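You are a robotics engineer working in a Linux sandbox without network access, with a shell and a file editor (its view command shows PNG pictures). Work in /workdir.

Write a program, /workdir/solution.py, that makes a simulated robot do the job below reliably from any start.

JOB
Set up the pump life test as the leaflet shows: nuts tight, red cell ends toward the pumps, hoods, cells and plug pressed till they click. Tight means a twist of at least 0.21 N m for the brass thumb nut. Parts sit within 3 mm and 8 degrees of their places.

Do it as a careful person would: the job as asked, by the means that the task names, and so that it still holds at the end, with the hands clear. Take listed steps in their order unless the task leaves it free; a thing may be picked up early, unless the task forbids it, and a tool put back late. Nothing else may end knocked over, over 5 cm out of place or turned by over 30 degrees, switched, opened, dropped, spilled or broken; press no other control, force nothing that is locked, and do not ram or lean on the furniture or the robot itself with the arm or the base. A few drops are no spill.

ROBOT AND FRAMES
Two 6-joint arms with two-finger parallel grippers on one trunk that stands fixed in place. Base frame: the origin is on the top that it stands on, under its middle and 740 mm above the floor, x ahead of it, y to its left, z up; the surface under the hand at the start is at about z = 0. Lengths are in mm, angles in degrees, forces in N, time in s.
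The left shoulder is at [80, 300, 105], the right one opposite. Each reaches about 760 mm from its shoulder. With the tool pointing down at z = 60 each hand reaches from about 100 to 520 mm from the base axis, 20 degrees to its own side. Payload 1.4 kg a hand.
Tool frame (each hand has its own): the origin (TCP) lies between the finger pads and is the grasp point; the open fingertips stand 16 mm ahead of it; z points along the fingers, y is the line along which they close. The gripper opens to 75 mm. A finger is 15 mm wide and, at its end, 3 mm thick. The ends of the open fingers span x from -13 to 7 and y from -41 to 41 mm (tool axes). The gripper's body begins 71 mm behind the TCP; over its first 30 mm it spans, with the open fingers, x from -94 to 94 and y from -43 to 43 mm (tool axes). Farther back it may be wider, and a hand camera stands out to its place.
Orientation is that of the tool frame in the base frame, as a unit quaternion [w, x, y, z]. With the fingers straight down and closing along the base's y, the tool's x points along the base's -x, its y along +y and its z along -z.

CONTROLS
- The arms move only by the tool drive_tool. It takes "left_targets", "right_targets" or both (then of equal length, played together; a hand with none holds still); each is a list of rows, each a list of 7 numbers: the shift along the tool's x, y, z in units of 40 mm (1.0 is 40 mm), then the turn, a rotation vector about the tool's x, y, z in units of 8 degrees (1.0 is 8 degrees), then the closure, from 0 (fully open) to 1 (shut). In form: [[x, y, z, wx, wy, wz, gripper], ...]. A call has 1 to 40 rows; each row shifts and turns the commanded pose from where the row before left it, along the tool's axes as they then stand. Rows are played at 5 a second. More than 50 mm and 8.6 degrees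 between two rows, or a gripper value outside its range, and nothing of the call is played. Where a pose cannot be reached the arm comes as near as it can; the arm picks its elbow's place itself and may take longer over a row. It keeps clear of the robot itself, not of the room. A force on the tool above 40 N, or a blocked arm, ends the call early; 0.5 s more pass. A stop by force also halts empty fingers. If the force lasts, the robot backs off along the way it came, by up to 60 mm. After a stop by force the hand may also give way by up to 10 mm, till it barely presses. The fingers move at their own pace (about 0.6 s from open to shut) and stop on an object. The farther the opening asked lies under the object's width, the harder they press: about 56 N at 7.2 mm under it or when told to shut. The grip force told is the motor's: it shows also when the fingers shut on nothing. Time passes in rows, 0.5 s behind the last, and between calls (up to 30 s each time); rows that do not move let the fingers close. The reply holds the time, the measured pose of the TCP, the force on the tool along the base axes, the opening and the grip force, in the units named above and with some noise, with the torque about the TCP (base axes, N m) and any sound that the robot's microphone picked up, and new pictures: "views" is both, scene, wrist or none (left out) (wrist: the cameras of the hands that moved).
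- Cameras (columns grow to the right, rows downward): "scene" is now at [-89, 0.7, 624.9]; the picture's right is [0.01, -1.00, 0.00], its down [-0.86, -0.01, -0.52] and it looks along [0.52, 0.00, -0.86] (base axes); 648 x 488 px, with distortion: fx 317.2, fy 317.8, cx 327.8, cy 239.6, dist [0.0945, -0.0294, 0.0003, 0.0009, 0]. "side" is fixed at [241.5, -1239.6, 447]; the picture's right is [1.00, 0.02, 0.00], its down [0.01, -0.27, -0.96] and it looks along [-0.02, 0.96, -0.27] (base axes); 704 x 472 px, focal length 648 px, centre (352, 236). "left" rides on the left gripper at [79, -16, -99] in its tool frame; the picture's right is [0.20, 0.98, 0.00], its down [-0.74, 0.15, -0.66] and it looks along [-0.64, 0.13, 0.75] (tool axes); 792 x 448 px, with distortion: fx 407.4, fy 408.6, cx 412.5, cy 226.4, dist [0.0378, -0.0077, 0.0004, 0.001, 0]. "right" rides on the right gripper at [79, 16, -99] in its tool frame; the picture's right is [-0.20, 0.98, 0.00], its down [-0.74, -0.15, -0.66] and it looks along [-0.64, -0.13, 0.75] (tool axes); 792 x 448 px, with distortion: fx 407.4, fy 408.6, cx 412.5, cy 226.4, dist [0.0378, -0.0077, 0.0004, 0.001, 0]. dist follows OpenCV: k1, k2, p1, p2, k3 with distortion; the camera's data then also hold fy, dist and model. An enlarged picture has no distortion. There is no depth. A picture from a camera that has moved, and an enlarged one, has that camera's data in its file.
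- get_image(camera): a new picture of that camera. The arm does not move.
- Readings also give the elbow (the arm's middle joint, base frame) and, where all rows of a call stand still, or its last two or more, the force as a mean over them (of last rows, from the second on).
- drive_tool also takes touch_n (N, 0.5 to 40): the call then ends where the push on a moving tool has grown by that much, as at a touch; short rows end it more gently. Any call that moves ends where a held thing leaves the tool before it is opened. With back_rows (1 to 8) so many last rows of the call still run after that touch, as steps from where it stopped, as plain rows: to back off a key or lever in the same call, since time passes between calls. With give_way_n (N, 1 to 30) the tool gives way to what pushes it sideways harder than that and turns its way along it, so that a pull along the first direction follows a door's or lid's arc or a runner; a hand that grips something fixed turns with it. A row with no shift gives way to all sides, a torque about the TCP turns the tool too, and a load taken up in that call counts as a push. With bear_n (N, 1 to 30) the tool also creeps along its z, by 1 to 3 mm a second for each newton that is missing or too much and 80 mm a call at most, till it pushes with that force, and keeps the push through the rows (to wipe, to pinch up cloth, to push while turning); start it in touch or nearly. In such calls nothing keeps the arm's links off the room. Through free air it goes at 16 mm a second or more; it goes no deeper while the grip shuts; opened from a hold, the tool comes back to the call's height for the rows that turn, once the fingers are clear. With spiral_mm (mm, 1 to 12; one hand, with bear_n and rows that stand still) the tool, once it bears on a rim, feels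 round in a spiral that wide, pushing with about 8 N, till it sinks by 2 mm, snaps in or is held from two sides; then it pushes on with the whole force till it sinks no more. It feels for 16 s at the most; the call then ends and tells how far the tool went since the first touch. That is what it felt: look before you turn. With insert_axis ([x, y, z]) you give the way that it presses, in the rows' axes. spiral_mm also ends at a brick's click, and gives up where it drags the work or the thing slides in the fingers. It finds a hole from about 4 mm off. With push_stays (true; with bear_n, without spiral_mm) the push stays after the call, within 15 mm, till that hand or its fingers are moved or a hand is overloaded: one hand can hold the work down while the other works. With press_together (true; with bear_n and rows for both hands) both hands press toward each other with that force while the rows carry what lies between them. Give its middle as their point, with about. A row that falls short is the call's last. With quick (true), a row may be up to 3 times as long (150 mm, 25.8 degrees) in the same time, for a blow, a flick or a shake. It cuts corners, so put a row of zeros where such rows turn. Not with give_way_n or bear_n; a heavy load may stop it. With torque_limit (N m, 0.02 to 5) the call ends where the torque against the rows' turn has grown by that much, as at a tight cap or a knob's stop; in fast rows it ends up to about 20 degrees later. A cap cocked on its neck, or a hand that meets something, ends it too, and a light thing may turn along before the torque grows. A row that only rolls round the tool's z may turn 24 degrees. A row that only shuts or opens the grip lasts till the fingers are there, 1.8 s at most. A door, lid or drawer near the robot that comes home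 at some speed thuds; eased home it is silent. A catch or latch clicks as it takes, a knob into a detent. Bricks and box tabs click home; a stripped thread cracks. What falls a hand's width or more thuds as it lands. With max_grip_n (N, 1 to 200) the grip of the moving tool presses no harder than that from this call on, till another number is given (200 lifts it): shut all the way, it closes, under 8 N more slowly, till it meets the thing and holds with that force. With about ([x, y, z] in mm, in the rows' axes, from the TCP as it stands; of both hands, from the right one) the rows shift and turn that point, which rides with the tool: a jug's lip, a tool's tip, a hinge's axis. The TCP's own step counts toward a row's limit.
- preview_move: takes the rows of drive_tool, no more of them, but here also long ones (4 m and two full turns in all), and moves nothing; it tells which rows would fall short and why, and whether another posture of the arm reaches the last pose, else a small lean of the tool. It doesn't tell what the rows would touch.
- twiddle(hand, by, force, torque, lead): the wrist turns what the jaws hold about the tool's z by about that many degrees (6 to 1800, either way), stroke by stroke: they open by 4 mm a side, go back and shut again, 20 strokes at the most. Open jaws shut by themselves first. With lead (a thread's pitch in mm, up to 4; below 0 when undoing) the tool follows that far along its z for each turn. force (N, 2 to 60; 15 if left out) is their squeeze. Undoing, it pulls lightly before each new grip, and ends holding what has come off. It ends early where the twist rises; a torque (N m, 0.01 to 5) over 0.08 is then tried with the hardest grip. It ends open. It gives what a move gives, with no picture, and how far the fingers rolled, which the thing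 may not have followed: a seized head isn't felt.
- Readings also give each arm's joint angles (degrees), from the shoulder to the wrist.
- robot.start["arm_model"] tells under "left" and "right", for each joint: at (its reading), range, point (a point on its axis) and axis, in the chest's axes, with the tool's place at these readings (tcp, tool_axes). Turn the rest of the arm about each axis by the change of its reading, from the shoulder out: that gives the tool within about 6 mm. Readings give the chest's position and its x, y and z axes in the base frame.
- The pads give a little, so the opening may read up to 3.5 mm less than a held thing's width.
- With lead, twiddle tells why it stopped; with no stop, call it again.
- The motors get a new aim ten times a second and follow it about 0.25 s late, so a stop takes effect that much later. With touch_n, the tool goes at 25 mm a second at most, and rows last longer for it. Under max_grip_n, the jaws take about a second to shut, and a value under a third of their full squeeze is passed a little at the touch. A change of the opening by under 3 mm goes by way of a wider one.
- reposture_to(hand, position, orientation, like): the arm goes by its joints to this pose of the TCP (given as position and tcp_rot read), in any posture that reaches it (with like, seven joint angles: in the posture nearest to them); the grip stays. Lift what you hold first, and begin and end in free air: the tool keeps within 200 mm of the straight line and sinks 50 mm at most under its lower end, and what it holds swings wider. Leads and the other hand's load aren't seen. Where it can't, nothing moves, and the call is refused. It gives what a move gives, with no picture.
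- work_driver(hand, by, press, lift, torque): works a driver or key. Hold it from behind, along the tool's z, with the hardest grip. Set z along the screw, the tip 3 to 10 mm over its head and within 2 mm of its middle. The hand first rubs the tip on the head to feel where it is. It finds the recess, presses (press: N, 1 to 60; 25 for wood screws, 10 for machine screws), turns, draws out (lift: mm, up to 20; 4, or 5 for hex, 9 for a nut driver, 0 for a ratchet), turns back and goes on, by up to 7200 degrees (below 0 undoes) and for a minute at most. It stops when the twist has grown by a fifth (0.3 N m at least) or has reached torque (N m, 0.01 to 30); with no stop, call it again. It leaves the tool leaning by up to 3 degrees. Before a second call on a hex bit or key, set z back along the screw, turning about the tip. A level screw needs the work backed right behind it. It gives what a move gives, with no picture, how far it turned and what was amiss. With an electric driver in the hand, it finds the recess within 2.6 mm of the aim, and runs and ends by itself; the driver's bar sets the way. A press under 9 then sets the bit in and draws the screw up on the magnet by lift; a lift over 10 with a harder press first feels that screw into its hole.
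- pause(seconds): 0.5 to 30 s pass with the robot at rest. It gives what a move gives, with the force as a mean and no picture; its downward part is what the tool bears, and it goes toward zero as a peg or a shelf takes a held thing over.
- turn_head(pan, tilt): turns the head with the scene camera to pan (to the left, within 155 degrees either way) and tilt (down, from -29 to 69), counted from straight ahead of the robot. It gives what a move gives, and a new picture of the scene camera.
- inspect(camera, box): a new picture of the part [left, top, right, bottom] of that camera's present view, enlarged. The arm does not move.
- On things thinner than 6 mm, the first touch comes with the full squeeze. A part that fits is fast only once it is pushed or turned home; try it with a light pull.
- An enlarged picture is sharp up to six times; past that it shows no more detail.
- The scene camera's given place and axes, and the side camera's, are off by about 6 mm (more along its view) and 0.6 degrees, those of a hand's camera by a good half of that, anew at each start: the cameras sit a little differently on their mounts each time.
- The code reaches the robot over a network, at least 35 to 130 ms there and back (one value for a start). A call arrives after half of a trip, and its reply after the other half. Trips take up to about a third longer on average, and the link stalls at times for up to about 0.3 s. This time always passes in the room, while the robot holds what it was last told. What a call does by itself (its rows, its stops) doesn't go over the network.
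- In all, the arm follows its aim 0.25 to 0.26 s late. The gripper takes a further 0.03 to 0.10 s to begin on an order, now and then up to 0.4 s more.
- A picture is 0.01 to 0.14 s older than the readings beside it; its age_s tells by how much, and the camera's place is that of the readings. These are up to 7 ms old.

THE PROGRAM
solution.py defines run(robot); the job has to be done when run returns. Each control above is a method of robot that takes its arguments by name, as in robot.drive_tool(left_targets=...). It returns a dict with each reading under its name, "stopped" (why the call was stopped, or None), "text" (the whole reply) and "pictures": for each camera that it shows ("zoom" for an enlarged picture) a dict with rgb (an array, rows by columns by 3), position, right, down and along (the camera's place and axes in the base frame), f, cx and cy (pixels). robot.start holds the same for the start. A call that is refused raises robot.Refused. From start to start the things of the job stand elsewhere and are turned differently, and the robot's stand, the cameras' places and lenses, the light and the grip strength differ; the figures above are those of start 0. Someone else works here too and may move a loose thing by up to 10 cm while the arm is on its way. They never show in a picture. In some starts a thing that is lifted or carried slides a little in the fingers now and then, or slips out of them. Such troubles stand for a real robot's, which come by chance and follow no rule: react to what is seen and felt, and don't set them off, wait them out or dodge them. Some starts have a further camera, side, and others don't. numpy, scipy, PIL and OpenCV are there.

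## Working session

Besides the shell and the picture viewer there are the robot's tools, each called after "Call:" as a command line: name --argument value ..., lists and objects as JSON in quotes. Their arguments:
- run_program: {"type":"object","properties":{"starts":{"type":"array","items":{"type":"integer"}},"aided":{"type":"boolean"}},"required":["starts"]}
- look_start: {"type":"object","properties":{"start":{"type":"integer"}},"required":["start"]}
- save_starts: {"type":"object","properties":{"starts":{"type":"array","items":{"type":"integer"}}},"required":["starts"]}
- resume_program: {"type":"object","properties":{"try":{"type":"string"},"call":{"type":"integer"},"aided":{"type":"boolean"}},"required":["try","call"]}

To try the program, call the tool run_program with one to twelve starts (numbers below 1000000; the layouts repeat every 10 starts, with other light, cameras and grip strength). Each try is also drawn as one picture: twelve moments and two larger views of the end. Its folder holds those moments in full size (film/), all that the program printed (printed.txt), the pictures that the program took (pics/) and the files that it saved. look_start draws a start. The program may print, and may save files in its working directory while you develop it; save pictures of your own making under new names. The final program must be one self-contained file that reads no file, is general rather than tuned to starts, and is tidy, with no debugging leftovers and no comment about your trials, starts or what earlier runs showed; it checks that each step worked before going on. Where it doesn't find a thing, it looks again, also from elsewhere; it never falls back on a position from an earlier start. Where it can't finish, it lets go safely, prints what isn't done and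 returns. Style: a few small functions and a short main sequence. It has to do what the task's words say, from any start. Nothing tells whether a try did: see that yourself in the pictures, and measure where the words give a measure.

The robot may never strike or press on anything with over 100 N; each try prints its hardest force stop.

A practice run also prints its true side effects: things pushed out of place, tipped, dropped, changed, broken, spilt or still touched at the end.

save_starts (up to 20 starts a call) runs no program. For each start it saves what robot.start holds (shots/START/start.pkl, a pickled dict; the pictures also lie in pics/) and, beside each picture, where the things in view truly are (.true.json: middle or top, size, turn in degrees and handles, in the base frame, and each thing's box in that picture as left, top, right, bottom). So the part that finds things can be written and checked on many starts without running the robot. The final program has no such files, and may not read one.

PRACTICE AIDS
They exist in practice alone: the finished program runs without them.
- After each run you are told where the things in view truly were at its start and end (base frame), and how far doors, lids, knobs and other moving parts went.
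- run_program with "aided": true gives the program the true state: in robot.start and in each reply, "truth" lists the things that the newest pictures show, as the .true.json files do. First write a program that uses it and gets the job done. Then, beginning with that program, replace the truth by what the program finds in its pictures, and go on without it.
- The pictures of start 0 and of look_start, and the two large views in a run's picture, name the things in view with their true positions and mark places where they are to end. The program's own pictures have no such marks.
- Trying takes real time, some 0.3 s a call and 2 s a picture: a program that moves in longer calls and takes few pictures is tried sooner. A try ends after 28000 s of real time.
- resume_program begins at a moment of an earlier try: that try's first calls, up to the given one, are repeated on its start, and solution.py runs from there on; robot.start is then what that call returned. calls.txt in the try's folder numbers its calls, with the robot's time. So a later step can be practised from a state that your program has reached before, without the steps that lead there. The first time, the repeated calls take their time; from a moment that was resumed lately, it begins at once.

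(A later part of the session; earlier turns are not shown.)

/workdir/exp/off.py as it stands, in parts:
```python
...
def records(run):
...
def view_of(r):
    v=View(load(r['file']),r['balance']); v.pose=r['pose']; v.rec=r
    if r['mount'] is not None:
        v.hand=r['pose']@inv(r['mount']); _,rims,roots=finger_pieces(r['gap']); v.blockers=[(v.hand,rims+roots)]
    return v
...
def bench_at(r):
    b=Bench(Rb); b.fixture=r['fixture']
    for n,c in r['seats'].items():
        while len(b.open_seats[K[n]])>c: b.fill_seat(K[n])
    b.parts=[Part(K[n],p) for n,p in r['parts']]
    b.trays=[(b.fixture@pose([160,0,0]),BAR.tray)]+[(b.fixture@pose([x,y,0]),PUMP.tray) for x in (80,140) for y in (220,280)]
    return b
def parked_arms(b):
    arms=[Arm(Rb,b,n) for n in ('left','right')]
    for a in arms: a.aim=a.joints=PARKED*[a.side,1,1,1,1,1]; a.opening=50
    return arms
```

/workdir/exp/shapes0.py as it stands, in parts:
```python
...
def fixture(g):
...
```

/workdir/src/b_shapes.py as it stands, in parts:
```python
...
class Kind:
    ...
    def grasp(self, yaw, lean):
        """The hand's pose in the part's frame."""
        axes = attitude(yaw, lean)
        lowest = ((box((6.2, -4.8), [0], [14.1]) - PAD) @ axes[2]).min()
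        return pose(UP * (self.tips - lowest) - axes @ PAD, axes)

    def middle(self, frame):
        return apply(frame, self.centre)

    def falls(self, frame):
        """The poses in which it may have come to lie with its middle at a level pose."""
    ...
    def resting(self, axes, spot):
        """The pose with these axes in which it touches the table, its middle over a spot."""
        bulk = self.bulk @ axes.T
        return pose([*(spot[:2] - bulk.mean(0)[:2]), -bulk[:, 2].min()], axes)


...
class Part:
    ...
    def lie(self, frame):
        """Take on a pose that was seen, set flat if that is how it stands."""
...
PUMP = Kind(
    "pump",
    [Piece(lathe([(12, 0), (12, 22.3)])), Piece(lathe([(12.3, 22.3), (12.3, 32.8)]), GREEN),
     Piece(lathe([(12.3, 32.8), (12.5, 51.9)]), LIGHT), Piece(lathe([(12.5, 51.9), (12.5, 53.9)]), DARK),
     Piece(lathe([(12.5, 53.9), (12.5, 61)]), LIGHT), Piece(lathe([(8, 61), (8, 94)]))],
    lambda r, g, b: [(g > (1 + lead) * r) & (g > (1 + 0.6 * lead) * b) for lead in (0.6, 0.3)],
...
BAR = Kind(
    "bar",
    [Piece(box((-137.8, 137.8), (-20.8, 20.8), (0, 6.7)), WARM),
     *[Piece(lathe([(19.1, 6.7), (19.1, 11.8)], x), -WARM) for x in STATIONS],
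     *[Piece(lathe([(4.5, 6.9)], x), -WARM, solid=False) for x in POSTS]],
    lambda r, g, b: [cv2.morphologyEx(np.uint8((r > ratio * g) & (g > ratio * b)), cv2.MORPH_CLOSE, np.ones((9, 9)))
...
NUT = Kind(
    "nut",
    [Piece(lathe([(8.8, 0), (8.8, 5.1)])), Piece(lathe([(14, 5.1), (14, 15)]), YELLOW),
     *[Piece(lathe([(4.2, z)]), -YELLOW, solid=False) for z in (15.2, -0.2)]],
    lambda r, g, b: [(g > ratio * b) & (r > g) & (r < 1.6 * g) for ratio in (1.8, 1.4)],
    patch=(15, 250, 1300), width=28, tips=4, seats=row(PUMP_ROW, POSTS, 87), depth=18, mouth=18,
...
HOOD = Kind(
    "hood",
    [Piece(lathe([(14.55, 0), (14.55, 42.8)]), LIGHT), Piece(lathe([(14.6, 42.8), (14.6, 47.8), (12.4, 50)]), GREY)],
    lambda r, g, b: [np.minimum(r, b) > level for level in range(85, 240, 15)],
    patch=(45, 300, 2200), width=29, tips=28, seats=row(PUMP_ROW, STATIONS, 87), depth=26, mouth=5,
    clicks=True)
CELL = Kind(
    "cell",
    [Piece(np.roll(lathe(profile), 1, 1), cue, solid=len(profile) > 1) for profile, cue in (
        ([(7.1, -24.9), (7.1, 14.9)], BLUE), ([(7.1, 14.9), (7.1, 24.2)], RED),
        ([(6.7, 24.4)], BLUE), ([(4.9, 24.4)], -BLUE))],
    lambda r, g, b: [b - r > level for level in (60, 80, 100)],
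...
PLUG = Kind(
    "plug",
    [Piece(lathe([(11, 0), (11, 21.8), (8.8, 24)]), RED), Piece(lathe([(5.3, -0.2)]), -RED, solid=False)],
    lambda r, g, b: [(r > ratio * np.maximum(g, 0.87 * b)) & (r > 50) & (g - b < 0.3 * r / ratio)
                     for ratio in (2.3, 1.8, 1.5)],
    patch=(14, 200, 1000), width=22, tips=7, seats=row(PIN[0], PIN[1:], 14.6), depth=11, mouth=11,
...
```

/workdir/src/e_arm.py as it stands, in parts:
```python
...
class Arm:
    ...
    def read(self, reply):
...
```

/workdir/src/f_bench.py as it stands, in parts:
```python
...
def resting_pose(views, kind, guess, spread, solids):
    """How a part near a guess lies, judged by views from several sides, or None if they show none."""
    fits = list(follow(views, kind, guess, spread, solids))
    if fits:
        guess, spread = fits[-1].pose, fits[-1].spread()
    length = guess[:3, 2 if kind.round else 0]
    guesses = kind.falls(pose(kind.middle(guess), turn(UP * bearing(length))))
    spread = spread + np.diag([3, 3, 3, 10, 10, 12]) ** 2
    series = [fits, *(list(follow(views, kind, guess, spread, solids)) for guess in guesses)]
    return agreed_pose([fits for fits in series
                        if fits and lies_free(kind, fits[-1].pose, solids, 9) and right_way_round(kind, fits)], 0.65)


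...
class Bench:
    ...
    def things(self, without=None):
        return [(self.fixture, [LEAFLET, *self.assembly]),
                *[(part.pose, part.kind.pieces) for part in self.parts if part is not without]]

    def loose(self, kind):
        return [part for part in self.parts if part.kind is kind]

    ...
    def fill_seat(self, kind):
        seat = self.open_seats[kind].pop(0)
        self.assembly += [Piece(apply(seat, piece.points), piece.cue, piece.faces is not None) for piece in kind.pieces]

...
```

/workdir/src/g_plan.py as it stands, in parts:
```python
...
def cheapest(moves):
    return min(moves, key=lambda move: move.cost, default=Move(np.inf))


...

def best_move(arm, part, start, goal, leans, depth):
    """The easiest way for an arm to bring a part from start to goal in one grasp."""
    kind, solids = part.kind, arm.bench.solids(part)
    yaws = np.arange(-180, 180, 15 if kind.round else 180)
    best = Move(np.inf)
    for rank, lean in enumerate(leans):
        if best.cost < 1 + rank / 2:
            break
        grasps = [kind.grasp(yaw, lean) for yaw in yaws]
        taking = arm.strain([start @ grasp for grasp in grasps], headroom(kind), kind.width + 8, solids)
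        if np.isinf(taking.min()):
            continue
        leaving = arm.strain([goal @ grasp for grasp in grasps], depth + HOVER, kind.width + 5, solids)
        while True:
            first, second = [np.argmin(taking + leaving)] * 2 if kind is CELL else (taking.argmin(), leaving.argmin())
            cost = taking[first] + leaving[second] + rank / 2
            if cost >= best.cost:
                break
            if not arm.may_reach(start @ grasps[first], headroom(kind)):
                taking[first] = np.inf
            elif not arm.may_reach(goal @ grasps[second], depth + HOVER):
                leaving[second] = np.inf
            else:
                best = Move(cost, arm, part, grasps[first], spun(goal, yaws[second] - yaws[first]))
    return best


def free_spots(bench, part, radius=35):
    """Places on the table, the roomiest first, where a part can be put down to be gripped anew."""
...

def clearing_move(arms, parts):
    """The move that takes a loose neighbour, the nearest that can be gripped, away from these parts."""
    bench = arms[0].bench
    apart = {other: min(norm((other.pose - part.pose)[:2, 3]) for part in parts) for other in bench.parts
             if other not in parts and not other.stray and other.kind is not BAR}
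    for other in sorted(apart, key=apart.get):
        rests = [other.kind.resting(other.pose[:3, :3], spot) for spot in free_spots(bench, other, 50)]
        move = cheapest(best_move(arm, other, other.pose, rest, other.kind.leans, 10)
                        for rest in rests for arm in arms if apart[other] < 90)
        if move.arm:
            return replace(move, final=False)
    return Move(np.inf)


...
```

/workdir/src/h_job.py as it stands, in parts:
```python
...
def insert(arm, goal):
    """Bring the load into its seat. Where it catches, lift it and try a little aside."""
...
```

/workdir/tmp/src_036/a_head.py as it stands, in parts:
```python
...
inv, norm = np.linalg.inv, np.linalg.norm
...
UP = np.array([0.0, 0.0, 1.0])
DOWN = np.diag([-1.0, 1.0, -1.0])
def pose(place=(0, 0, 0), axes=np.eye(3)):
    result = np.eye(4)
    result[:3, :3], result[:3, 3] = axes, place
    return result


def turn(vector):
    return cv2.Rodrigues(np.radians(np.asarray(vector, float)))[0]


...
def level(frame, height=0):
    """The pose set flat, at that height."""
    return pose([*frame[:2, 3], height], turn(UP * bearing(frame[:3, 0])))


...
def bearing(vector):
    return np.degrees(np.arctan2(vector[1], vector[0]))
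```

```bash
cd /workdir && grep -E "DROP|EXAMINED|MOVE|FAILED|gripped|PRESSED" runs/043_start292/log.txt | cut -c1-200 | head -60
```

```text
[91 88s 135r] MOVE socket left True 1.72 [290.52 195.86   0.  ] [348.39 -88.63  12.  ] lean 22.0
[98 106s 147r] gripped socket 32.9 35.4 [-0.55  0.12 -0.04  0.01  0.2   0.02]
[101 110s 155r] DROP socket 10 16 [356.55 -56.15 132.24]
[101 110s 155r] FAILED TEST socket ['fit_all', 'carry_out', 'seat', 'insert', 'line_up', 'reach', 'travel']
[136 190s 327r] EXAMINED socket 3 False [403.1    1.94  18.45] [-0.45  0.01 -0.89] False
[151 212s 352r] EXAMINED socket 3 False [239.31 -38.14  52.6 ] [ 0.02  1.   -0.06] False
[166 237s 380r] EXAMINED socket 3 False [262.5   60.93  52.7 ] [ 0.01 -1.   -0.08] False
[178 279s 454r] EXAMINED socket 3 False [237.41  55.49  56.52] [0.07 0.99 0.12] False
[190 292s 471r] EXAMINED socket 3 False [357.71 248.1   53.8 ] [ 0.83 -0.55 -0.03] False
[202 306s 491r] EXAMINED socket 3 False [415.71 248.81  54.9 ] [-0.33  0.94  0.07] False
[214 349s 602r] EXAMINED socket 3 False [237.75  13.75  56.06] [-0.02 -1.    0.03] False
[229 371s 627r] EXAMINED socket 3 False [260.55 -33.28  54.56] [-0.05 -0.99  0.09] False
[244 396s 653r] EXAMINED socket 3 False [327.56 112.4   53.13] [-0.01 -1.    0.09] False
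[267 450s 736r] EXAMINED socket 3 False [ 298.89 -110.74   52.68] [ 1.   -0.04 -0.05] False
[289 498s 781r] EXAMINED socket 3 False [ -54.72 -174.25   17.32] [-0.47  0.88 -0.03] False
[319 579s 858r] EXAMINED socket 3 False [466.85 114.22  16.7 ] [-0.52  0.85 -0.02] False
[345 648s 936r] EXAMINED socket 3 False [346.08 575.37  28.36] [ 0.94 -0.33  0.03] False
[400 727s 1042r] EXAMINED socket 3 False [343.02 -34.83  15.73] [ 0.01 -0.01 -1.  ] False
[416 761s 1101r] EXAMINED socket 3 False [465.75 -90.16  13.25] [-0.02  0.08 -1.  ] False
[438 807s 1144r] EXAMINED socket 3 False [ 311.85 -110.46   53.31] [-1.   -0.07 -0.01] False
[453 832s 1159r] EXAMINED socket 3 False [458.27 111.91  26.7 ] [ 0.18 -0.97 -0.18] False
[470 856s 1192r] MOVE socket left True 2.3 [154.85 102.56   0.  ] [348.39 -88.63  12.  ] lean 32.0
[474 866s 1196r] FAILED the socket is no longer where it was ['fit_all', 'carry_out', 'take', 'refind']
[494 894s 1218r] EXAMINED socket 3 True [202.63 128.64  12.85] [0. 0. 1.] False
[524 967s 1324r] EXAMINED socket 3 False [403.97   2.01  17.37] [-0.45  0.01 -0.89] False
[539 989s 1337r] EXAMINED socket 3 False [237.68 -82.12  54.78] [ 0.11  0.99 -0.13] False
[554 1013s 1351r] EXAMINED socket 3 False [416.61 249.23  54.65] [-0.98 -0.2  -0.06] False
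[569 1061s 1426r] EXAMINED socket 3 False [237.98 -33.13  55.05] [ 0.01 -0.99  0.11] False
[581 1076s 1437r] EXAMINED socket 3 False [261.36 -38.47  53.42] [ 0.03  1.   -0.06] False
[596 1101s 1453r] EXAMINED socket 3 False [261.26  14.11  53.97] [ 0.   -1.   -0.01] False
[608 1143s 1519r] EXAMINED socket 3 False [237.59   8.29  55.99] [0.05 1.   0.  ] False
[620 1157s 1530r] EXAMINED socket 3 False [228.45  54.61  53.63] [ 0.03  1.   -0.02] False
[632 1171s 1545r] EXAMINED socket 3 False [327.8  112.47  52.94] [-0.01 -0.99  0.1 ] False
[712 1358s 1753r] EXAMINED socket 3 False [463.25 -86.59  18.78] [ 0.18  0.97 -0.14] False
[735 1413s 1806r] EXAMINED socket 3 False [394.24   1.3   27.62] [-0.21 -0.97  0.16] False
[764 1494s 1872r] EXAMINED socket 3 False [ 348.21 -103.9    61.63] [-0.99 -0.16 -0.01] False
[776 1508s 1883r] EXAMINED socket 3 False [ 312.   -115.32   51.21] [1.   0.08 0.  ] False
[795 1539s 1909r] MOVE socket left True 2.19 [202.63 128.64   0.  ] [348.39 -88.63  12.  ] lean 32.0
[803 1555s 1916r] gripped socket 32.1 36.5 [ 0.45 -0.39  2.05  0.06  0.11  0.1 ]
[813 1572s 1930r] PRESSED socket True 5 [-0.97  0.87 -0.82  0.02  0.48 -0.02]
[850 1651s 2019r] EXAMINED socket 3 False [403.83   1.93  17.51] [-0.44  0.01 -0.9 ] False
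[862 1666s 2030r] EXAMINED socket 3 False [237.74   8.67  55.85] [0.03 1.   0.02] False
[874 1680s 2039r] EXAMINED socket 3 False [239.05  57.5   54.24] [ 0.11 -0.99 -0.08] False
[889 1729s 2095r] EXAMINED socket 3 False [236.86 -33.06  57.09] [ 0.01 -0.99  0.11] False
[901 1743s 2105r] EXAMINED socket 3 False [238.26 -84.85  54.81] [ 0.02  0.99 -0.14] False
[916 1766s 2119r] EXAMINED socket 3 False [413.94 192.52  53.62] [-0.48 -0.86 -0.18] False
[928 1810s 2176r] EXAMINED socket 3 False [261.39  13.82  53.89] [-0.01 -1.    0.01] False
[943 1831s 2190r] EXAMINED socket 3 False [260.98 -37.41  53.69] [ 0.01 -1.    0.01] False
[958 1856s 2204r] EXAMINED socket 3 False [327.03 112.18  55.62] [ 0.05 -0.99  0.13] False
[977 1890s 2233r] EXAMINED socket 3 False [394.33  -3.19  25.53] [-0.02  0.99 -0.11] False
[993 1928s 2273r] EXAMINED socket 3 False [265.79  -8.29  41.4 ] [-0.99  0.09 -0.05] False
[1023 1985s 2310r] EXAMINED socket 3 False [ -39.04 -177.27   23.95] [-0.04 -1.    0.  ] False
[1046 2036s 2344r] EXAMINED socket 3 False [ 432.17 -400.44   26.37] [-0.11  0.06 -0.99] False
[1072 2114s 2404r] EXAMINED socket 3 False [ 0.15 38.89 15.21] [ 0.59  0.81 -0.02] False
[1111 2171s 2451r] EXAMINED socket 3 False [466.97  62.11  14.07] [0.01 0.05 1.  ] False
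[1123 2185s 2460r] EXAMINED socket 3 False [243.1   62.67  30.97] [-0.12 -0.99  0.07] False
[1142 2215s 2482r] EXAMINED socket 3 False [ 639.28 -366.85   15.42] [ 0.3   0.95 -0.03] False
[1161 2252s 2510r] EXAMINED socket 3 False [352.58  83.51  55.72] [-1.   -0.02  0.04] False
[1184 2309s 2563r] EXAMINED socket 3 False [465.99 -89.99  12.97] [-0.    0.09 -1.  ] False
[1196 2322s 2573r] EXAMINED socket 3 False [456.67 -94.18  26.5 ] [-0.62 -0.69  0.37] False
```

```bash
cd /workdir && grep -E "EXAMINED socket 3 True|MOVE socket|FAILED" runs/043_start292/log.txt | cut -c1-200 | head -30; awk -F'[][ ]' '$2>=136 && $2<=136' runs/043_start292/log.txt | cut -c1-170 | head -12;  cat exp/cases4.py; cat exp/off.py
```

```text
[91 88s 135r] MOVE socket left True 1.72 [290.52 195.86   0.  ] [348.39 -88.63  12.  ] lean 22.0
[101 110s 155r] FAILED TEST socket ['fit_all', 'carry_out', 'seat', 'insert', 'line_up', 'reach', 'travel']
[470 856s 1192r] MOVE socket left True 2.3 [154.85 102.56   0.  ] [348.39 -88.63  12.  ] lean 32.0
[474 866s 1196r] FAILED the socket is no longer where it was ['fit_all', 'carry_out', 'take', 'refind']
[494 894s 1218r] EXAMINED socket 3 True [202.63 128.64  12.85] [0. 0. 1.] False
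[795 1539s 1909r] MOVE socket left True 2.19 [202.63 128.64   0.  ] [348.39 -88.63  12.  ] lean 32.0
[1232 2407s 2659r] MOVE socket left True 1.16 [277.23 262.51   0.  ] [348.74 -38.63  12.  ] lean 22.0
[1608 3139s 3346r] MOVE socket left True 3.57 [149.8  233.05   0.  ] [349.08  11.37  12.  ] lean -15.0
[1938 3817s 4005r] FAILED no loose socket was found ['fit_all', 'next_move', 'next_move']
[1965 3875s 4076r] EXAMINED socket 3 True [401.87   1.83  19.48] [0.44 0.   0.9 ] True
[1968 3884s 4080r] MOVE socket right True 3.61 [396.17   1.77   7.96] [349.42  61.37  12.  ] lean 41.3
[2007 3945s 4117r] FAILED TEST cell ['fit_all', 'carry_out', 'seat', 'insert', 'line_up', 'reach', 'travel']
[2465 4370s 4422r] FAILED TEST plug ['fit_all', 'carry_out', 'seat', 'insert', 'line_up', 'reach', 'travel']
[136 190s 325r] drift 0.67 271.17 [-0.84  1.06 -0.75 -0.07  0.11 -0.02]
[136 190s 325r] examine 0.62 41.7 [407.74   1.73  31.86] [-0.46  0.   -0.89] [-1.1  -0.12  1.92  0.32  1.09  1.13]
[136 190s 325r] examine 0.79 57.04 [408.04   1.02  31.09] [-0.48  0.02 -0.88] [ 0.3  -0.72 -0.77  0.84  1.12 -0.31]
[136 190s 325r] examine 0.89 62.28 [407.91   1.65  31.61] [-0.49  0.01 -0.87] [-0.14  0.63  0.52 -0.48  0.48 -0.33]
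[136 190s 325r] examine 0.42 45.0 [397.69   2.82  10.25] [0.28 0.09 0.96] [-3.94  0.99  2.71 -5.7  15.86 -4.14]
[136 190s 325r] examine 0.44 42.7 [401.02  -1.12   6.95] [0.21 0.11 0.97] [-0.61 -2.94 -0.6  -6.71 11.89 -0.97]
[136 190s 325r] examine 0.53 48.54 [397.77   3.11   5.03] [ 0.3  -0.05  0.95] [-3.86  1.29 -2.51  3.1  17.56 -0.44]
[136 190s 325r] examine 0.49 26.69 [402.11   3.77  31.8 ] [-0.26  0.04 -0.97] [ 0.48  1.94 -1.45  2.42 14.86  1.38]
[136 190s 325r] examine 0.49 34.54 [403.21   3.23  35.72] [-0.17 -0.09 -0.98] [ 1.58  1.4   2.47 -5.1   9.97 -1.32]
[136 190s 325r] examine 0.71 44.0 [403.6    0.43  35.17] [-0.2   0.1  -0.98] [ 1.97 -1.4   1.92  5.62 11.48 -0.  ]
[136 190s 325r] examine 0.27 15.96 [410.63  -0.67  21.55] [-0.98 -0.2  -0.09] [-3.85 -2.13  1.15  1.56 -4.83 13.47]
[136 190s 325r] examine 0.38 28.27 [410.81  -0.26  19.07] [-0.99  0.15 -0.  ] [-3.67 -1.72 -1.33 -1.39 -0.12 -6.77]
exec(open('/workdir/exp/off.py').read())
C=pickle.load(open('tmp/cases.pkl','rb'))
for i,c in enumerate(C):
    k=K[c['kind']]
    if not k.hollow: continue
    b=bench_at(c['rs'][0]); b.parts=[p for p in b.parts if norm(p.kind.middle(p.pose)-k.middle(c['guess']))>25]; vs=[view_of(r) for r in c['rs']]
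    P=resting_pose(vs,k,c['guess'],c['S'],b.trays+b.things())
    if P is None: print(i,'none'); continue
    line=[]
    for f in follow(vs,k,P,[2]*6,b.trays+b.things()):
        eye=f.view.pose[:3,3]-k.middle(f.pose); s=eye@f.pose[:3,2]/norm(eye)
        sh=f.view.colours(f.view.project(apply(f.pose,lathe([(k.width*x,k.height*(s>0)) for x in (0.09,0.18,0.27)])))[None])[...,0]
        line.append('%.2f cv %.2f sup %.2f'%(s,sh.std()/sh.mean(),f.support))
    print(i,k.name,int(tilt_of(P)),'same' if P[:3,2]@c['P'][:3,2]>0 else 'FLIP',k.middle(P).round(),' | '.join(line))
import glob
for f in sorted(glob.glob('/workdir/src/[a-z]_*.py')): exec(compile(open(f).read(),f,'exec'))
exec(open('/workdir/exp/dev.py').read())
def note(*a): pass
def note_view(*a): pass
def note_reply(*a): pass
def pieces(P): return [Piece(*p[1:]) for p in P]
def records(run):
    out=[]; f=open(run+'/views.pkl','rb')
    while True:
        try: out.append(pickle.load(f))
        except EOFError: break
    for name in ('zoom','left','right'):
        files=[p for p in sorted(glob.glob(f'{run}/pics/*_{name}.png'),key=lambda p:int(p.split('/')[-1].split('_')[0])) if '/000_' not in p]
        rs=[r for r in out if r['name']==name]
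        files=files[-len(rs):] if rs else []
        for r,p in zip(rs,files): r['file']=p; r['n']=int(p.split('/')[-1].split('_')[0])
    return out
def view_of(r):
    v=View(load(r['file']),r['balance']); v.pose=r['pose']; v.rec=r
    if r['mount'] is not None:
        v.hand=r['pose']@inv(r['mount']); _,rims,roots=finger_pieces(r['gap']); v.blockers=[(v.hand,rims+roots)]
    return v
def truth(s):
    return json.load(open(f'/workdir/shots/{s%10}/pics/000_scene.true.json'))['things']

class Rb:
    start=pickle.load(open('/workdir/shots/0/start.pkl','rb')); n=0
    def preview_move(**k): Rb.n+=1; assert len(list(k.values())[0])<=40; return dict(text='every row is in reach')
K={k.name:k for k in KINDS}
def bench_at(r):
    b=Bench(Rb); b.fixture=r['fixture']
    for n,c in r['seats'].items():
        while len(b.open_seats[K[n]])>c: b.fill_seat(K[n])
    b.parts=[Part(K[n],p) for n,p in r['parts']]
    b.trays=[(b.fixture@pose([160,0,0]),BAR.tray)]+[(b.fixture@pose([x,y,0]),PUMP.tray) for x in (80,140) for y in (220,280)]
    return b
def parked_arms(b):
    arms=[Arm(Rb,b,n) for n in ('left','right')]
    for a in arms: a.aim=a.joints=PARKED*[a.side,1,1,1,1,1]; a.opening=50
    return arms
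```

```bash
cd /workdir && for s in 294 298; do grep -E "DROP cell|EXAMINED cell . True|MOVE cell|FAILED" runs/043_start$s/log.txt | cut -c1-200 | head -14; done; cat src/e_arm.py
```

```text
[99 103s 150r] FAILED TEST socket ['fit_all', 'carry_out', 'seat', 'insert', 'line_up', 'reach', 'travel']
[252 287s 430r] MOVE cell right True 3.11 [ 399.93 -284.32   13.2 ] [224.91 121.71  21.8 ] lean 26.0
[262 304s 446r] DROP cell 13 17 [246.52 107.32  74.29]
[262 304s 446r] FAILED TEST cell ['fit_all', 'carry_out', 'seat', 'insert', 'line_up', 'reach', 'travel']
[296 347s 507r] EXAMINED cell 3 True [286.67  96.16  21.5 ] [-0.22 -0.02  0.97] True
[404 355s 661r] MOVE cell right False 3.75 [ 400.15 -238.19   13.2 ] [120.    47.01   6.99] lean 26.0
[440 463s 735r] EXAMINED cell 3 True [119.15  51.77   7.2 ] [0. 0. 1.] False
[464 488s 768r] EXAMINED cell 3 True [286.69  96.26  21.66] [-0.18 -0.01  0.98] True
[569 495s 839r] MOVE cell left True 1.8 [119.18  46.77   7.2 ] [224.91 121.71  21.8 ] lean 26.0
[622 596s 903r] EXAMINED cell 3 True [286.85  96.26  21.46] [-0.13 -0.    0.99] True
[715 603s 967r] MOVE cell right True 2.98 [ 401.04 -146.16   13.2 ] [224.94  71.71  21.8 ] lean 26.0
[774 714s 1043r] EXAMINED cell 3 True [286.8   96.33  21.68] [-0.12 -0.    0.99] True
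[873 722s 1145r] MOVE cell right False 4.2 [ 400.12 -192.14   13.2 ] [120.    47.01   6.99] lean 26.0
[908 813s 1181r] EXAMINED cell 3 True [120.98  51.27   7.2 ] [0. 0. 1.] False
[98 111s 149r] FAILED TEST socket ['fit_all', 'carry_out', 'seat', 'insert', 'line_up', 'reach', 'travel']
[258 375s 579r] MOVE cell right True 3.02 [ 448.5  -337.49   13.2 ] [273.99  69.56  21.8 ] lean 26.0
[278 413s 615r] DROP cell 13 16 [275.73  69.48  66.46]
[278 413s 615r] FAILED TEST cell ['fit_all', 'carry_out', 'seat', 'insert', 'line_up', 'reach', 'travel']
[312 456s 675r] EXAMINED cell 3 True [295.95  43.48  19.2 ] [0. 0. 1.] False
[424 464s 780r] MOVE cell right False 4.28 [ 447.86 -291.45   13.2 ] [165.     2.01   6.99] lean 26.0
[460 566s 822r] EXAMINED cell 3 True [164.34   7.57   7.2 ] [0. 0. 1.] False
[484 592s 845r] EXAMINED cell 3 True [295.94  43.48  19.2 ] [0. 0. 1.] False
[487 600s 849r] MOVE cell left True 2.16 [164.34   2.57   7.2 ] [273.99  69.56  21.8 ] lean 26.0
[541 673s 910r] EXAMINED cell 3 True [295.94  43.48  19.2 ] [0. 0. 1.] False
[544 681s 914r] MOVE cell right True 3.41 [ 449.05 -199.36   13.2 ] [273.77  19.56  21.8 ] lean 26.0
[610 786s 995r] EXAMINED cell 3 True [296.01  44.7   19.2 ] [0. 0. 1.] False
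[729 794s 1098r] MOVE cell right False 4.85 [ 447.97 -245.33   13.2 ] [165.     2.01   6.99] lean 26.0
[764 887s 1134r] EXAMINED cell 3 True [165.33   7.51   7.2 ] [0. 0. 1.] False
# ---------------------------------------------------------------- arms

# Balls (x, y, z, radius) that cover one finger, from its inner face, and the rest of the hand.
FINGER_BALLS = np.array([(4.5, 1.4, 12.7, 1.7), (-3.2, 1.4, 12.7, 1.7), (4, 2.3, 4, 2.5), (-10, 2, 4, 2.3),
                         (3, 3.2, -6, 3.4), (-18, 2.5, -6, 3), (2, 5, -18, 5.5), (-13, 5, -18, 5.5),
                         (-28, 4, -19, 5), (1, 8, -32, 8.5), (-22, 8, -32, 8.5), (-45, 7, -35, 7),
                         *[(x, 12, -54, 13) for x in range(-82, 0, 20)]])
BODY_BALLS = np.array([*[(x, y, -80, 19) for x in (-6, -42, -76) for y in (-34, 0, 34)],
                       *[(-44, 0, z, 33) for z in (-115, -150, -185)]])
CAMERA_BALLS = np.array([(86, -17, -108, 19), (55, -13, -115, 10), (20, -8, -120, 10)])
# Balls on the left hand that the robot keeps off the axes of its upper arms.
SHY_BALLS = np.array([(70, -17, -130, 75), (-44, 0, -200, 88),
                      *[(x, y * side, z, radius) for side in (1, -1) for x, y, z, radius in (
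                          (0, 39, 12, 51), (0, 42, -25, 54), (-45, 44, -35, 56),
                          (-82, 50, -54, 62), (-10, 60, -70, 59), (-10, 20, -73, 59))]])
FRICTION = np.array([0.33, 0.6, 0.55, 0.5, 0.35, 0.33])  # how far a moving joint trails its aim
# A swing that dies away leaves a joint at its aim in spite of friction.
SWINGS = np.outer([1, -0.87, 0.75, -0.62, 0.5, -0.36, 0], [0.7, 0.95, -0.95, 0.75, -0.65, 0.65])
WIGGLE = np.array([[0, 0, 0, size * np.cos(angle), size * np.sin(angle), 0]
                   for size in (0.9, 1.3) for angle in np.radians(range(0, 360, 60))])
ALL_JOINTS = np.ones(6, bool)
BERTH = 26  # the room that a travelling hand keeps, where it can
PARKED = np.array([95.0, -20, 15, -8, 0, 0])  # the left arm, out of the way and of the head camera's view


def off_segment(points, start, end):
    along = np.clip((points - start) @ (end - start) / norm(end - start) ** 2, 0, 1)
    return norm(points - start - np.outer(along, end - start), axis=1)


def off_foot(hand):
    """The level way from the nearer arm's foot to a hand."""
    return hand[:3, 3] * [1, 1, 0] - [60, np.copysign(300, hand[1, 3]), 0]


def backed(hand, rise):
    """A hand pose raised straight up, or along the fingers where they point at an arm's foot close by."""
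    along, away = hand[:3, 2], off_foot(hand)
    return pose(rise * (along / along[2] if norm(away) < 105 and along @ away < 0 else UP)) @ hand


def distances(balls, solids, table=0):
    """For each ball the distance to the table or the nearest solid, 30 mm at the most."""
    result = np.minimum(balls[:, 2] - balls[:, 3] - table, 30)
    for frame, pieces in solids:
        local = (balls[:, :3] - frame[:3, 3]) @ frame[:3, :3]
        for piece in pieces:
            near = np.flatnonzero(norm(local - piece.middle, axis=1) < piece.radius + balls[:, 3] + 30)
            if piece.faces is not None and len(near):
                apart = (local[near] @ piece.faces[:, :3].T + piece.faces[:, 3]).max(1) - balls[near, 3]
                result[near] = np.minimum(result[near], apart)
    return result


def effort(first, second):
    """How many rows the move between two postures takes at travelling speed."""
    change = change_to(tool_pose(second), tool_pose(first))
    return max(norm(change[:3]) / 36, norm(change[3:]) / 7.5, abs(second - first).max() / 14)


def paced(path):
    """Postures, one a row, that follow a path of postures and start and end gently."""
    fine = np.concatenate([np.linspace(a, b, 2 + int(2 * effort(a, b))) for a, b in zip(path, path[1:])])
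    done = np.cumsum([0] + [effort(a, b) + 1e-6 for a, b in zip(fine, fine[1:])])
    steps = np.r_[0.5, np.ones(max(0, int(np.ceil(done[-1] - 1)))), 0.5]
    marks = np.cumsum(steps) / steps.sum() * done[-1]
    return list(np.stack([np.interp(marks, done, joint) for joint in fine.T], 1))


def stated_tool(reply, name):
    w, *xyz = reply[f"{name}_tcp_rot"]
    return pose(reply[f"{name}_position"], Rotation.from_quat([*xyz, w]).as_matrix())


class Arm:
    """One arm. Poses given to it and told by it are true ones, in the frame of the bench."""

    def __init__(self, robot, bench, name):
        self.robot, self.bench, self.name = robot, bench, name
        self.side = 1 if name == "left" else -1
        camera = View(robot.start["pictures"][name]).stated
        self.model = Calibration(self.side, inv(stated_tool(robot.start, name)) @ camera)
        self.balance = 1.0
        self.drift = np.eye(4)  # what the last look at the fixture adds to the model
        self.opening = 75.0
        self.load, self.hold = None, None  # the part in the fingers, and its pose in the tool frame
        self.joints, self.slack, self.clicks = np.zeros(6), np.zeros(6), 0
        self.other_arm = (np.array(skeleton(PARKED)[:2]) + [0, 600, 0]) * [1, -self.side, 1]
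        self.tried = []  # the hand poses used since the last success
        self.verdicts = {}  # which postures can be reached as things stand
        self.caution = 1.0  # how many swings' room a posture must have near the robot's body
        self.daring = 0  # how much nearer to its body than usual the robot may be asked to go
        self.read(robot.start)
        self.aim = self.joints

    @property
    def hand(self):
        return self.drift @ self.model.tool(self.joints + self.slack)

    def joints_for(self, hand):
        return self.model.joints(inv(self.drift) @ hand)

    def read(self, reply):
        joints = joints_at(inv(self.model.stand) @ stated_tool(reply, self.name))
        self.joints, self.slack = joints, np.clip(self.slack - (joints - self.joints), -BACKLASH, BACKLASH)
        self.gap, self.torque = reply[f"{self.name}_finger_gap"], np.array(reply[f"{self.name}_ft_torque"])
        self.squeeze, self.force = reply[f"{self.name}_finger_force"], np.array(reply[f"{self.name}_ft_force"])  #DEV
        self.clicks += any(sound in str(reply.get("heard")) for sound in ("snap", "click"))
        if self.load:
            self.bench.last_held = [self.hand[:3, 3] * [1, 1, 0]]
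        note_reply(self, reply)  #DEV

    def rows(self, postures):
        """The rows that lead from the aim through these postures, as an argument of a call."""
        tools = [tool_pose(joints) for joints in (self.aim, *postures)]
        steps = [inv(first) @ second for first, second in zip(tools, tools[1:])]
        return {f"{self.name}_targets": [
            np.r_[step[:3, 3] / 40, turn_vector(step[:3, :3]) / 8, 1 - self.opening / 75].tolist() for step in steps]}

    def play(self, postures, **options):
        """Drive the aim through these postures, one a row. Tells why it stopped early, if it did."""
        longest = 3 if options.get("quick") else 1.1
        way = [joints for first, second in zip((self.aim, *postures), postures)
               for joints in np.linspace(first, second, 2 + int(effort(first, second) / longest))[1:]]
        for piece in (way[first:first + 40] for first in range(0, len(way), 40)):
            reply = self.robot.drive_tool(**self.rows(piece), **options)
            self.read(reply)
            if reply["stopped"] or any("out of reach" in key for key in reply):
                self.aim = self.joints
                return reply["stopped"]
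            self.aim = piece[-1]
        return None

    def move(self, postures, **options):
        stop = self.play(postures, **options)
        if self.load and self.gap < self.load.kind.width - 6:
            self.load = None
            raise Failed("a part slipped out of the fingers")
        if stop:
            raise Failed(f"the {self.name} arm was stopped: {stop}")

    def set_fingers(self, opening, force=200):
        self.opening = float(np.clip(opening, 0, 75))
        self.play([self.aim] * (1 if opening else 3), max_grip_n=force)

    def balls(self, joints, gap, bulk=None):
        """Balls that cover the hand and its load in that posture, and the hand's distance to the upper arms."""
        finger = FINGER_BALLS + [0, gap / 2, 0, 0]
        balls = np.r_[finger, finger * [1, -1, 1, 1], BODY_BALLS, CAMERA_BALLS * [1, self.side, 1, 1]]
        if bulk is not None:
            balls = np.r_[balls, np.c_[bulk, np.zeros(len(bulk))]]
        shoulder, elbow, motor, tool = skeleton(joints + self.model.bias(joints))
        balls = np.r_[np.c_[apply(tool, balls[:, :3]), balls[:, 3]], [[*motor, 45]]]
        shy = apply(tool, SHY_BALLS[:, :3] * [1, self.side, 1])
        apart = np.minimum(off_segment(shy, shoulder, elbow), off_segment(shy, *self.other_arm) - 20) - SHY_BALLS[:, 3]
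        return np.c_[apply(self.model.foot, balls[:, :3]), balls[:, 3]], apart.min() + self.daring

    def room(self, postures, gap, solids, bulk=None, table=0):
        """The free distance round each ball of the hand: one row for each posture."""
        balls, own = zip(*(self.balls(joints, gap, bulk) for joints in postures))
        return np.c_[distances(np.concatenate(balls), solids, table).reshape(len(own), -1), own]

    def strain(self, hands, rise, gap, solids):
        """How awkward it is to come down by rise mm to each of these poses: infinite if impossible."""
        heights = np.linspace(0, rise, 2 + int(rise / 16))
        costs, ways = np.full(len(hands), np.inf), {}
        for index, hand in enumerate(hands):
            way = [self.model.joints(backed(hand, height)) for height in heights]
            spare = min(map(leeway, way))
            if spare > 1.5:
                ways[index] = way
                stretch = norm(hand[:2, 3] - self.model.foot[:2, 3]) / 450
                repeats = sum(norm(change_to(hand, earlier)) < 25 for earlier in self.tried)
                costs[index] = 3 * np.exp(-spare / 5) + stretch ** 4 + norm(way[0][4:] / [40, 100]) ** 2 + 2 * repeats
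        if ways:
            room = self.room(sum(ways.values(), []), gap, solids, table=-4)
            room = room.reshape(len(ways), len(heights), -1).min(1)
            room[:, 2 * len(FINGER_BALLS):] -= 2
            costs[list(ways)] += np.where(room.min(1) > 0.3, np.exp(-room / 3).sum(1), np.inf)
        return costs

    def above(self, hand, rise, slant=0):
        """The posture above a hand pose, slanting away from the nearer arm's foot, or None.

        The fingers swing outward as far as reach demands.
        """
        shift = UP * rise + slant * min(rise, 60) * off_foot(hand) / norm(off_foot(hand))
        outward = turn(UP * self.model.joints(hand)[0]) @ [0, -1, 0]
        postures = (self.model.joints(nudged(hand, np.r_[shift, outward * lean])) for lean in range(0, 60, 2))
        return next((joints for joints in postures if leeway(joints) > 1), None)

    def routes(self, target):
        """Ways from the present posture to another: the direct one, then ever higher arches."""
        ends = [self.model.tool(joints) for joints in (self.aim, target)]
        ranges = [norm(off_foot(end)) for end in ends]
        if min(ranges) > 150 or effort(self.aim, target) < 1:
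            yield [self.aim, target]
        for slant in (0, 1) if min(ranges) > 150 else (1, 0.3, 0):
            for top in np.arange(min(end[2, 3] for end in ends) + 20, 330, 20):
                up, down = ([self.above(end, rise, slant * (far < 230)) for rise in np.arange(top - end[2, 3], 0, -20)]
                            for end, far in zip(ends, ranges))
                if all(joints is not None for joints in up + down):
                    yield [self.aim, *up[::-1], *down, target]

    def ways_to(self, target):
        """Ways to a posture that keep hand and load clear of everything: roomy ones first."""
        bulk = apply(self.hold, self.load.kind.bulk) if self.load else None
        gap, solids = self.gap if self.load else self.opening, self.bench.solids()
        narrow = {}
        for route in self.routes(target):
            way = paced(route)
            steps = [np.linspace(a, b, 3, endpoint=False) for a, b in zip([self.aim, *way], way)]
            fine = [*np.concatenate(steps), target]
            room = self.room(fine, gap, solids, bulk, table=10)
            room = np.minimum(room[:, :-1].min(1), 3 * room[:, -1])
            track = np.array([tool_pose(joints)[:2, 3] for joints in fine])
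            wanted = np.min([room[end] - 1 + 0.7 * norm(track - track[end], axis=1) for end in (0, -1)], 0)
            lack = (np.minimum(wanted, BERTH) - room).max()
            if lack <= 0:
                self.spare = -lack, room[0], room[-1]  #DEV
                yield way
            elif lack < BERTH - 4 and (room >= np.minimum(wanted, 1)).all():
                narrow[lack] = way
        for lack in sorted(narrow):
            self.spare = -lack, room[0], room[-1]  #DEV
            yield narrow[lack]

    def allows(self, way, further=()):
        """Whether the robot, which keeps clear of itself, would go this way and on through further postures."""
        postures = [*way[::-1 - len(way) // 34][::-1], *further]
        return "fall short" not in self.robot.preview_move(**self.rows(postures))["text"]

    def travel(self, target):
        way = next(filter(self.allows, self.ways_to(target)), None)
        if way is None:
            raise Failed(f"the {self.name} arm has no free way")
        note("travel", target, "rows", len(way), "spare", np.array(self.spare))  #DEV
        self.drift = np.eye(4)
        self.move(way)
        if effort(self.joints, target) > 1:
            note("LATE", self.joints - target)  #DEV
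            self.move([target] * 3)
        if effort(self.joints, target) > 1:
            self.aim = self.joints
            raise Failed(f"the {self.name} arm did not arrive")

    def may_reach(self, hand, rise):
        """Whether the hand can come down to a pose. Near the robot's own body the robot is asked."""
        if norm(off_foot(hand)) > 260:
            return True
        descent = [self.model.joints(backed(hand, height)) for height in (rise, rise / 2, 0)]
        key = (self.caution, *descent[0].round(1))
        if key not in self.verdicts:
            way = next(self.ways_to(descent[0]), None)
            swings = self.aims([joints + self.caution * swing for joints in descent for swing in SWINGS[:2]])
            self.verdicts[key] = way is not None and self.allows(way, swings)
            note("may", self.name, hand[:3, 3], descent[0], way is not None, self.verdicts[key])  #DEV
        return self.verdicts[key]

    def aims(self, postures):
        """What to aim at so that the loaded arm comes to rest in these postures."""
        lift = lead_for(postures[-1], self.hold[:3, 3], UP * self.load.kind.weight) if self.load else 0
        return list(np.clip(np.array(postures) + lift, *LIMITS.T))

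    def glide(self, goal, step=10):
        """Move along a straight line, by so many mm a row, with each aim leading by the joint's friction."""
        start = self.hand
        change = change_to(goal, start)
        count = int(max(norm(change[:3]) / step, norm(change[3:]) / 6)) + 1
        way = np.array([self.joints_for(nudged(start, change * k / count)) for k in range(count + 1)])
        if min(map(leeway, way[1:])) < -1:
            raise Failed(f"the {self.name} arm cannot reach that far")
        leading = way[1:] + FRICTION * np.clip(np.diff(way, axis=0) * count / 0.2, -1, 1)
        self.move(self.aims([*leading, leading[-1], way[-1]]))
        note("glide", change[:3], "miss", change_to(goal, self.hand))  #DEV

    def swing_out(self, posture, chosen=ALL_JOINTS):
        """Bring the chosen joints to rest at a posture close by. Tells by how much they missed it.

        Rows only shift the robot's aim, and a stop resets it; where the joints rest shows where it is.
        """
        self.move(np.where(chosen, self.aims(posture + SWINGS), self.aim))
        self.slack = np.where(chosen, 0, self.slack)
        off = chosen * (self.joints - posture)
        self.aim = self.aim + off * np.clip(abs(off) * 1.3, 0.2, 0.9)
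        if chosen.all(): note("  swing", posture, "off", off, "F", self.force)  #DEV
        return abs(off).max()

    def reach(self, posture):
        """Travel to a posture and come to rest there."""
        self.travel(posture)
        if self.swing_out(posture) > 0.7:
            self.swing_out(posture)

    def settle(self, goal, points=(PAD,), across=2.0, along=1.2, course=UP):
        """Correct the pose, by as few joints as will do, till these points of the tool are near enough."""
        exact = self.joints_for(goal)
        weigh = np.eye(3) / across + np.outer(course, course) * (1 / along - 1 / across)
        for attempt in range(8):
            if attempt > 1 and norm(goal[:3, 3] - self.hand[:3, 3]) > 7:
                break
            miss = (apply(goal, points) - apply(self.hand, points)) @ weigh
            upright = norm(change_to(goal, self.hand)[3:]) < 1.2
            note("  settle", norm(miss, axis=1).max(), change_to(goal, self.hand), exact - self.joints)  #DEV
            if upright and norm(miss, axis=1).max() < 1:
                return
            for chosen in np.array([[0, 0, 0, 1, 1, 1], [0, 1, 0, 1, 1, 1], ALL_JOINTS], bool):
                slopes = (levers(self.joints, points) @ weigh).reshape(6, -1) * chosen[:, None]
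                rest = miss.ravel() - (exact - self.joints) @ slopes
                extra = np.linalg.solve(slopes @ slopes.T + np.eye(6) / 2, slopes @ rest)
                if upright and abs(rest - extra @ slopes).max() < 0.6 and norm(extra[3:]) < 0.75:
                    break
            self.swing_out(exact + extra, chosen)
        if norm(goal[:3, 3] - self.hand[:3, 3]) > 5:
            raise Failed(f"something is in the {self.name} hand's way")

    def dip(self, goal, points, rise, depth):
        """Bring tool points down through a pose by the shoulder alone, which keeps them on course.

        Where they catch, the wrist wiggles. Tells how far they got beyond the pose.
        """
        joints = self.joints_for(goal)
        course = levers(joints, points)[1].mean(0)
        down = np.array([0, -1 / course[2], 0, 0, 0, 0])
        over = self.drift @ self.model.tool(joints - down * rise)
        self.settle(over, points, across=0.7, along=4, course=course / norm(course))

        def sunk():
            return (apply(goal, points) - apply(self.hand, points))[:, 2].mean()

        way = depth - sunk()
        first = np.where(down, self.aims([self.joints + FRICTION])[0], self.aim)
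        self.move([first + down * min(mm, way) for mm in np.arange(3, way + 6, 3)])
        if sunk() < 3:
            note("STALL", sunk(), change_to(self.hand, goal))  #DEV
            self.move([*(self.aim + WIGGLE), self.aim])
        return sunk()

    def push(self, hand, point, forces):
        """Bear down at a point of the tool, which stays at that pose, with these forces, one a row."""
        joints = self.joints_for(hand)
        postures = self.aims([joints + lead_for(joints, point, -UP * force) for force in forces])
        self.move(paced([self.aim, postures[0]]) + postures[1:])
        note("push", forces[-1], change_to(self.hand, hand), self.force, "clicks", self.clicks)  #DEV

    def look(self):
        """A picture of the hand's camera."""
        view = View(self.robot.get_image(camera=self.name)["pictures"][self.name], self.balance)
        view.joints = self.joints + self.slack
        note_view(view, self)  #DEV
        return self.placed(view)

    def placed(self, view):
        hand = self.drift @ self.model.tool(view.joints)
        _, rims, roots = finger_pieces(self.gap)
        view.pose, view.blockers = hand @ self.model.mount, [(hand, rims + roots)]
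        return view

    def sight_fixture(self, view, widely=False):
        self.placed(view)
        rolls, depths, reach = ((-8, -4, 0, 4, 8), (-12, 0, 12), 80) if widely else ((0,), (0,), 25)
        guesses = [view.pose @ pose(UP * depth, turn(UP * roll)) @ inv(view.pose) @ self.bench.fixture
                   for roll in rolls for depth in depths]
        fits = [Fit(view, guess, FIXTURE, [20, 20, 20, 4, 4, 4], reach) for guess in guesses]
        return max((fit for fit in fits if fit.support > 0.58 and fit.count > 250),
                   key=lambda fit: fit.support, default=None)

    def check_drift(self, view):
        """Correct the hand's pose by what the picture shows of the fixture."""
        load = [(self.hand @ self.hold, self.load.kind.pieces)] if self.load else []
        fit = Fit(view, self.bench.fixture, self.bench.assembly, [1.5, 1.5, 1, 0.2, 0.2, 0.3], 8, load)
        before = self.hand  #DEV
        if fit.support > 0.45 and fit.count > 80:
            self.drift = self.bench.fixture @ inv(fit.pose) @ self.drift
            self.placed(view)
        note("drift", fit.support, fit.count, change_to(self.hand, before))  #DEV

    def check_hold(self, view):
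        """See how the load sits in the fingers: as it did, sunk, or slid and turned along their faces."""
        kind, hand = self.load.kind, self.hand
        steady = [1.5, 0.5, 1.5, 1.5, 3, 1.5] if self.load.stray else [0.7, 0.5, 0.3, 0.2, 0.5, 0.3]
        fits = []
        for deviations, sinking, reach in ((steady, 0, 5), (steady, 5, 30), ([4, 0.5, 4, 0.3, 6, 0.5], 0, 30)):
            axes = np.c_[np.kron(np.eye(2), hand[:3, :3]) * deviations, np.eye(6)[2] * sinking]
            fits.append(Fit(view, hand @ self.hold, kind.pieces, axes @ axes.T, reach))
        fit = fits[np.argmax([fit.support - handicap for fit, handicap in zip(fits, (0, 0.12, 0.27))])]
        note("hold", kind.name, fits.index(fit), *[np.r_[f.support, change_to(inv(hand) @ f.pose, self.hold)[[0, 1, 2, 4]]] for f in fits])  #DEV
        if fit.support > 0.3:
            self.hold = inv(hand) @ fit.pose

    def viewpoint(self, point, yaw, lean, height):
        """The posture, if any, that shows a point: fingers in that attitude, at that height or as low as is safe."""
        axes = attitude(yaw, lean)
        eye, sight = axes @ self.model.mount[:3, 3], axes @ [-0.47, 0.1 * self.side, 0.88]
        for z in np.arange(height, height + 140, 20):
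            posture = self.above(pose(point - sight * (point[2] - z - eye[2]) / sight[2] - eye, axes), 0)
            if posture is not None and self.room([posture], self.opening, self.bench.solids()).min() > 10:
                return posture
        return None

    def look_from(self, posture):
        self.travel(posture)
        self.play([self.aim])
        return self.look()

    def calibrate(self):
        """Look at the fixture from several postures and work out the arm's errors."""
        views, fits = [], []
        for y, yaw, lean, height in ((70, 10, 0, 130), (90, 75, 20, 135), (60, 95, 0, 135), (0, 50, 25, 130),
                                     (-40, 35, 5, 130), (-30, -10, 15, 110), (40, -30, 10, 110), (50, 20, 25, 70)):
            posture = self.viewpoint(apply(self.bench.fixture, [0, y * self.side, 12]), -yaw * self.side, lean, height)
            if posture is None:
                continue
            try:
                views.append(self.look_from(posture))
            except Failed:
                continue
            fit = (fits and self.sight_fixture(views[-1])) or self.sight_fixture(views[-1], widely=True)
            if fit:
                fits.append(fit)
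                self.model.solve(self.bench.fixture, fits)
        fits = [fit for fit in map(self.sight_fixture, views) if fit]
        if len(fits) < 4:
            raise Failed(f"the {self.name} hand's camera does not find the fixture")
        self.balance = colour_balance(fits)
        blend = copy.copy(views[0])
        blend.rgb, blend.pose, blend.blockers = np.mean([view.rgb for view in views], 0), self.model.mount, []
        tips, _, roots = finger_pieces(self.gap)
        fingers = max((Fit(blend, pose(blend.pose[:3, 2] * depth), tips + roots, [6, 6, 6, 0.3, 0.3, 0.3], 45)
                       for depth in (-6, 0, 6)), key=lambda fit: fit.support)
        self.model.solve(self.bench.fixture, fits, fingers if fingers.support > 0.6 else None)
        note("calibrated", self.name, np.array([f.support for f in fits]), fingers.support, fingers.pose[:3, 3], self.model.errors, self.balance)  #DEV

    def park(self):
        posture = PARKED * [self.side, 1, 1, 1, 1, 1]
        if abs(self.aim - posture).max() > 3:
            self.travel(posture)
            self.opening = 0 if self.load else 50
            self.swing_out(posture)
        self.verdicts = {}
```

```bash
cd /workdir && cp -r src tmp/src_043 && python3 - <<'E'
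import sys; sys.path.insert(0,'tools'); from ed import sub
sub('f_bench.py', """    guesses = kind.falls(pose(kind.middle(guess), turn(UP * bearing(length))))
""", """    guesses = kind.falls(pose(kind.middle(guess), turn(UP * bearing(length))))
    if kind.hollow:
        guesses.append(guess @ pose(UP * kind.height, DOWN))
""")
sub('g_plan.py', """def best_move(arm, part, start, goal, leans, depth):
    \"\"\"The easiest way for an arm to bring a part from start to goal in one grasp.\"\"\"
""", """def best_move(arm, part, start, goal, leans, depth, along=0):
    \"\"\"The easiest way for an arm to bring a part from start to goal in one grasp, that far along from its middle.\"\"\"
""", "grasps = [kind.grasp(yaw, lean) for yaw in yaws]", "grasps = [pose([along, 0, 0]) @ kind.grasp(yaw, lean) for yaw in yaws]",
"""def clearing_move(arms, parts):""", """def freeing_move(arms, cells):
    \"\"\"The move that takes a hemmed-in cell, gripped nearer to an end, to a free spot.\"\"\"
    bench = arms[0].bench
    return cheapest(replace(best_move(arm, cell, cell.pose, rest, CELL.leans, 10, along), final=False)
                    for cell in cells for spot in free_spots(bench, cell)[:2]
                    for rest in (CELL.resting(level(cell.pose)[:3, :3], spot),)
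                    for arm in arms for along in (-19, -13, -7, 7, 13, 19))


def clearing_move(arms, parts):""")
E
cat > exp/free1.py <<'E'
exec(open('/workdir/exp/off.py').read())
import time
for s,call in ((294,1420),(298,1275),(294,300),(298,320)):
    R=records(f'runs/043_start{s}'); r=[r for r in R if r['call']<=call][-1]
    b=bench_at(r); cells=b.loose(CELL); 
    i=R.index(r); vs=[view_of(x) for x in R[i-2:i+1]]
    c=min(cells,key=lambda c:norm(c.pose[:2,3]-b.fixture[:2,3]))
    P=resting_pose(vs,CELL,c.pose,np.eye(6)*16,b.trays+b.things(c)); c.lie(P); print(s,r['call'],(inv(b.fixture)@c.pose)[:3,[0,3]].T.round(2),c.stray)
    for full in (0,1):
        if full:
            for k in (PUMP,BAR,NUT,HOOD):
                while b.open_seats[k]: b.fill_seat(k)
            b.parts=[p for p in b.parts if p.kind in (CELL,PLUG)]
        arms=parked_arms(b); t=time.time(); m=freeing_move(arms,[c])
        print('  full',full,m.cost,m.arm and (m.arm.name,m.grasp[:3,3].round(),np.degrees(np.arcsin(-m.grasp[2,0])).round(),m.goal[:3,3].round()),round(time.time()-t,1))
E
python3 exp/free1.py
```

```text
Traceback (most recent call last):
  File "/workdir/exp/free1.py", line 8, in <module>
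    P=resting_pose(vs,CELL,c.pose,np.eye(6)*16,b.trays+b.things(c)); c.lie(P); print(s,r['call'],(inv(b.fixture)@c.pose)[:3,[0,3]].T.round(2),c.stray)
                                                                     ~~~~~^^^
  File "/workdir/src/b_shapes.py", line 142, in lie
    frame = frame @ pose(axes=turn([-bearing(frame[2, [2, 1]]), 0, 0]))
                                             ~~~~~^^^^^^^^^^^
TypeError: 'NoneType' object is not subscriptable
```

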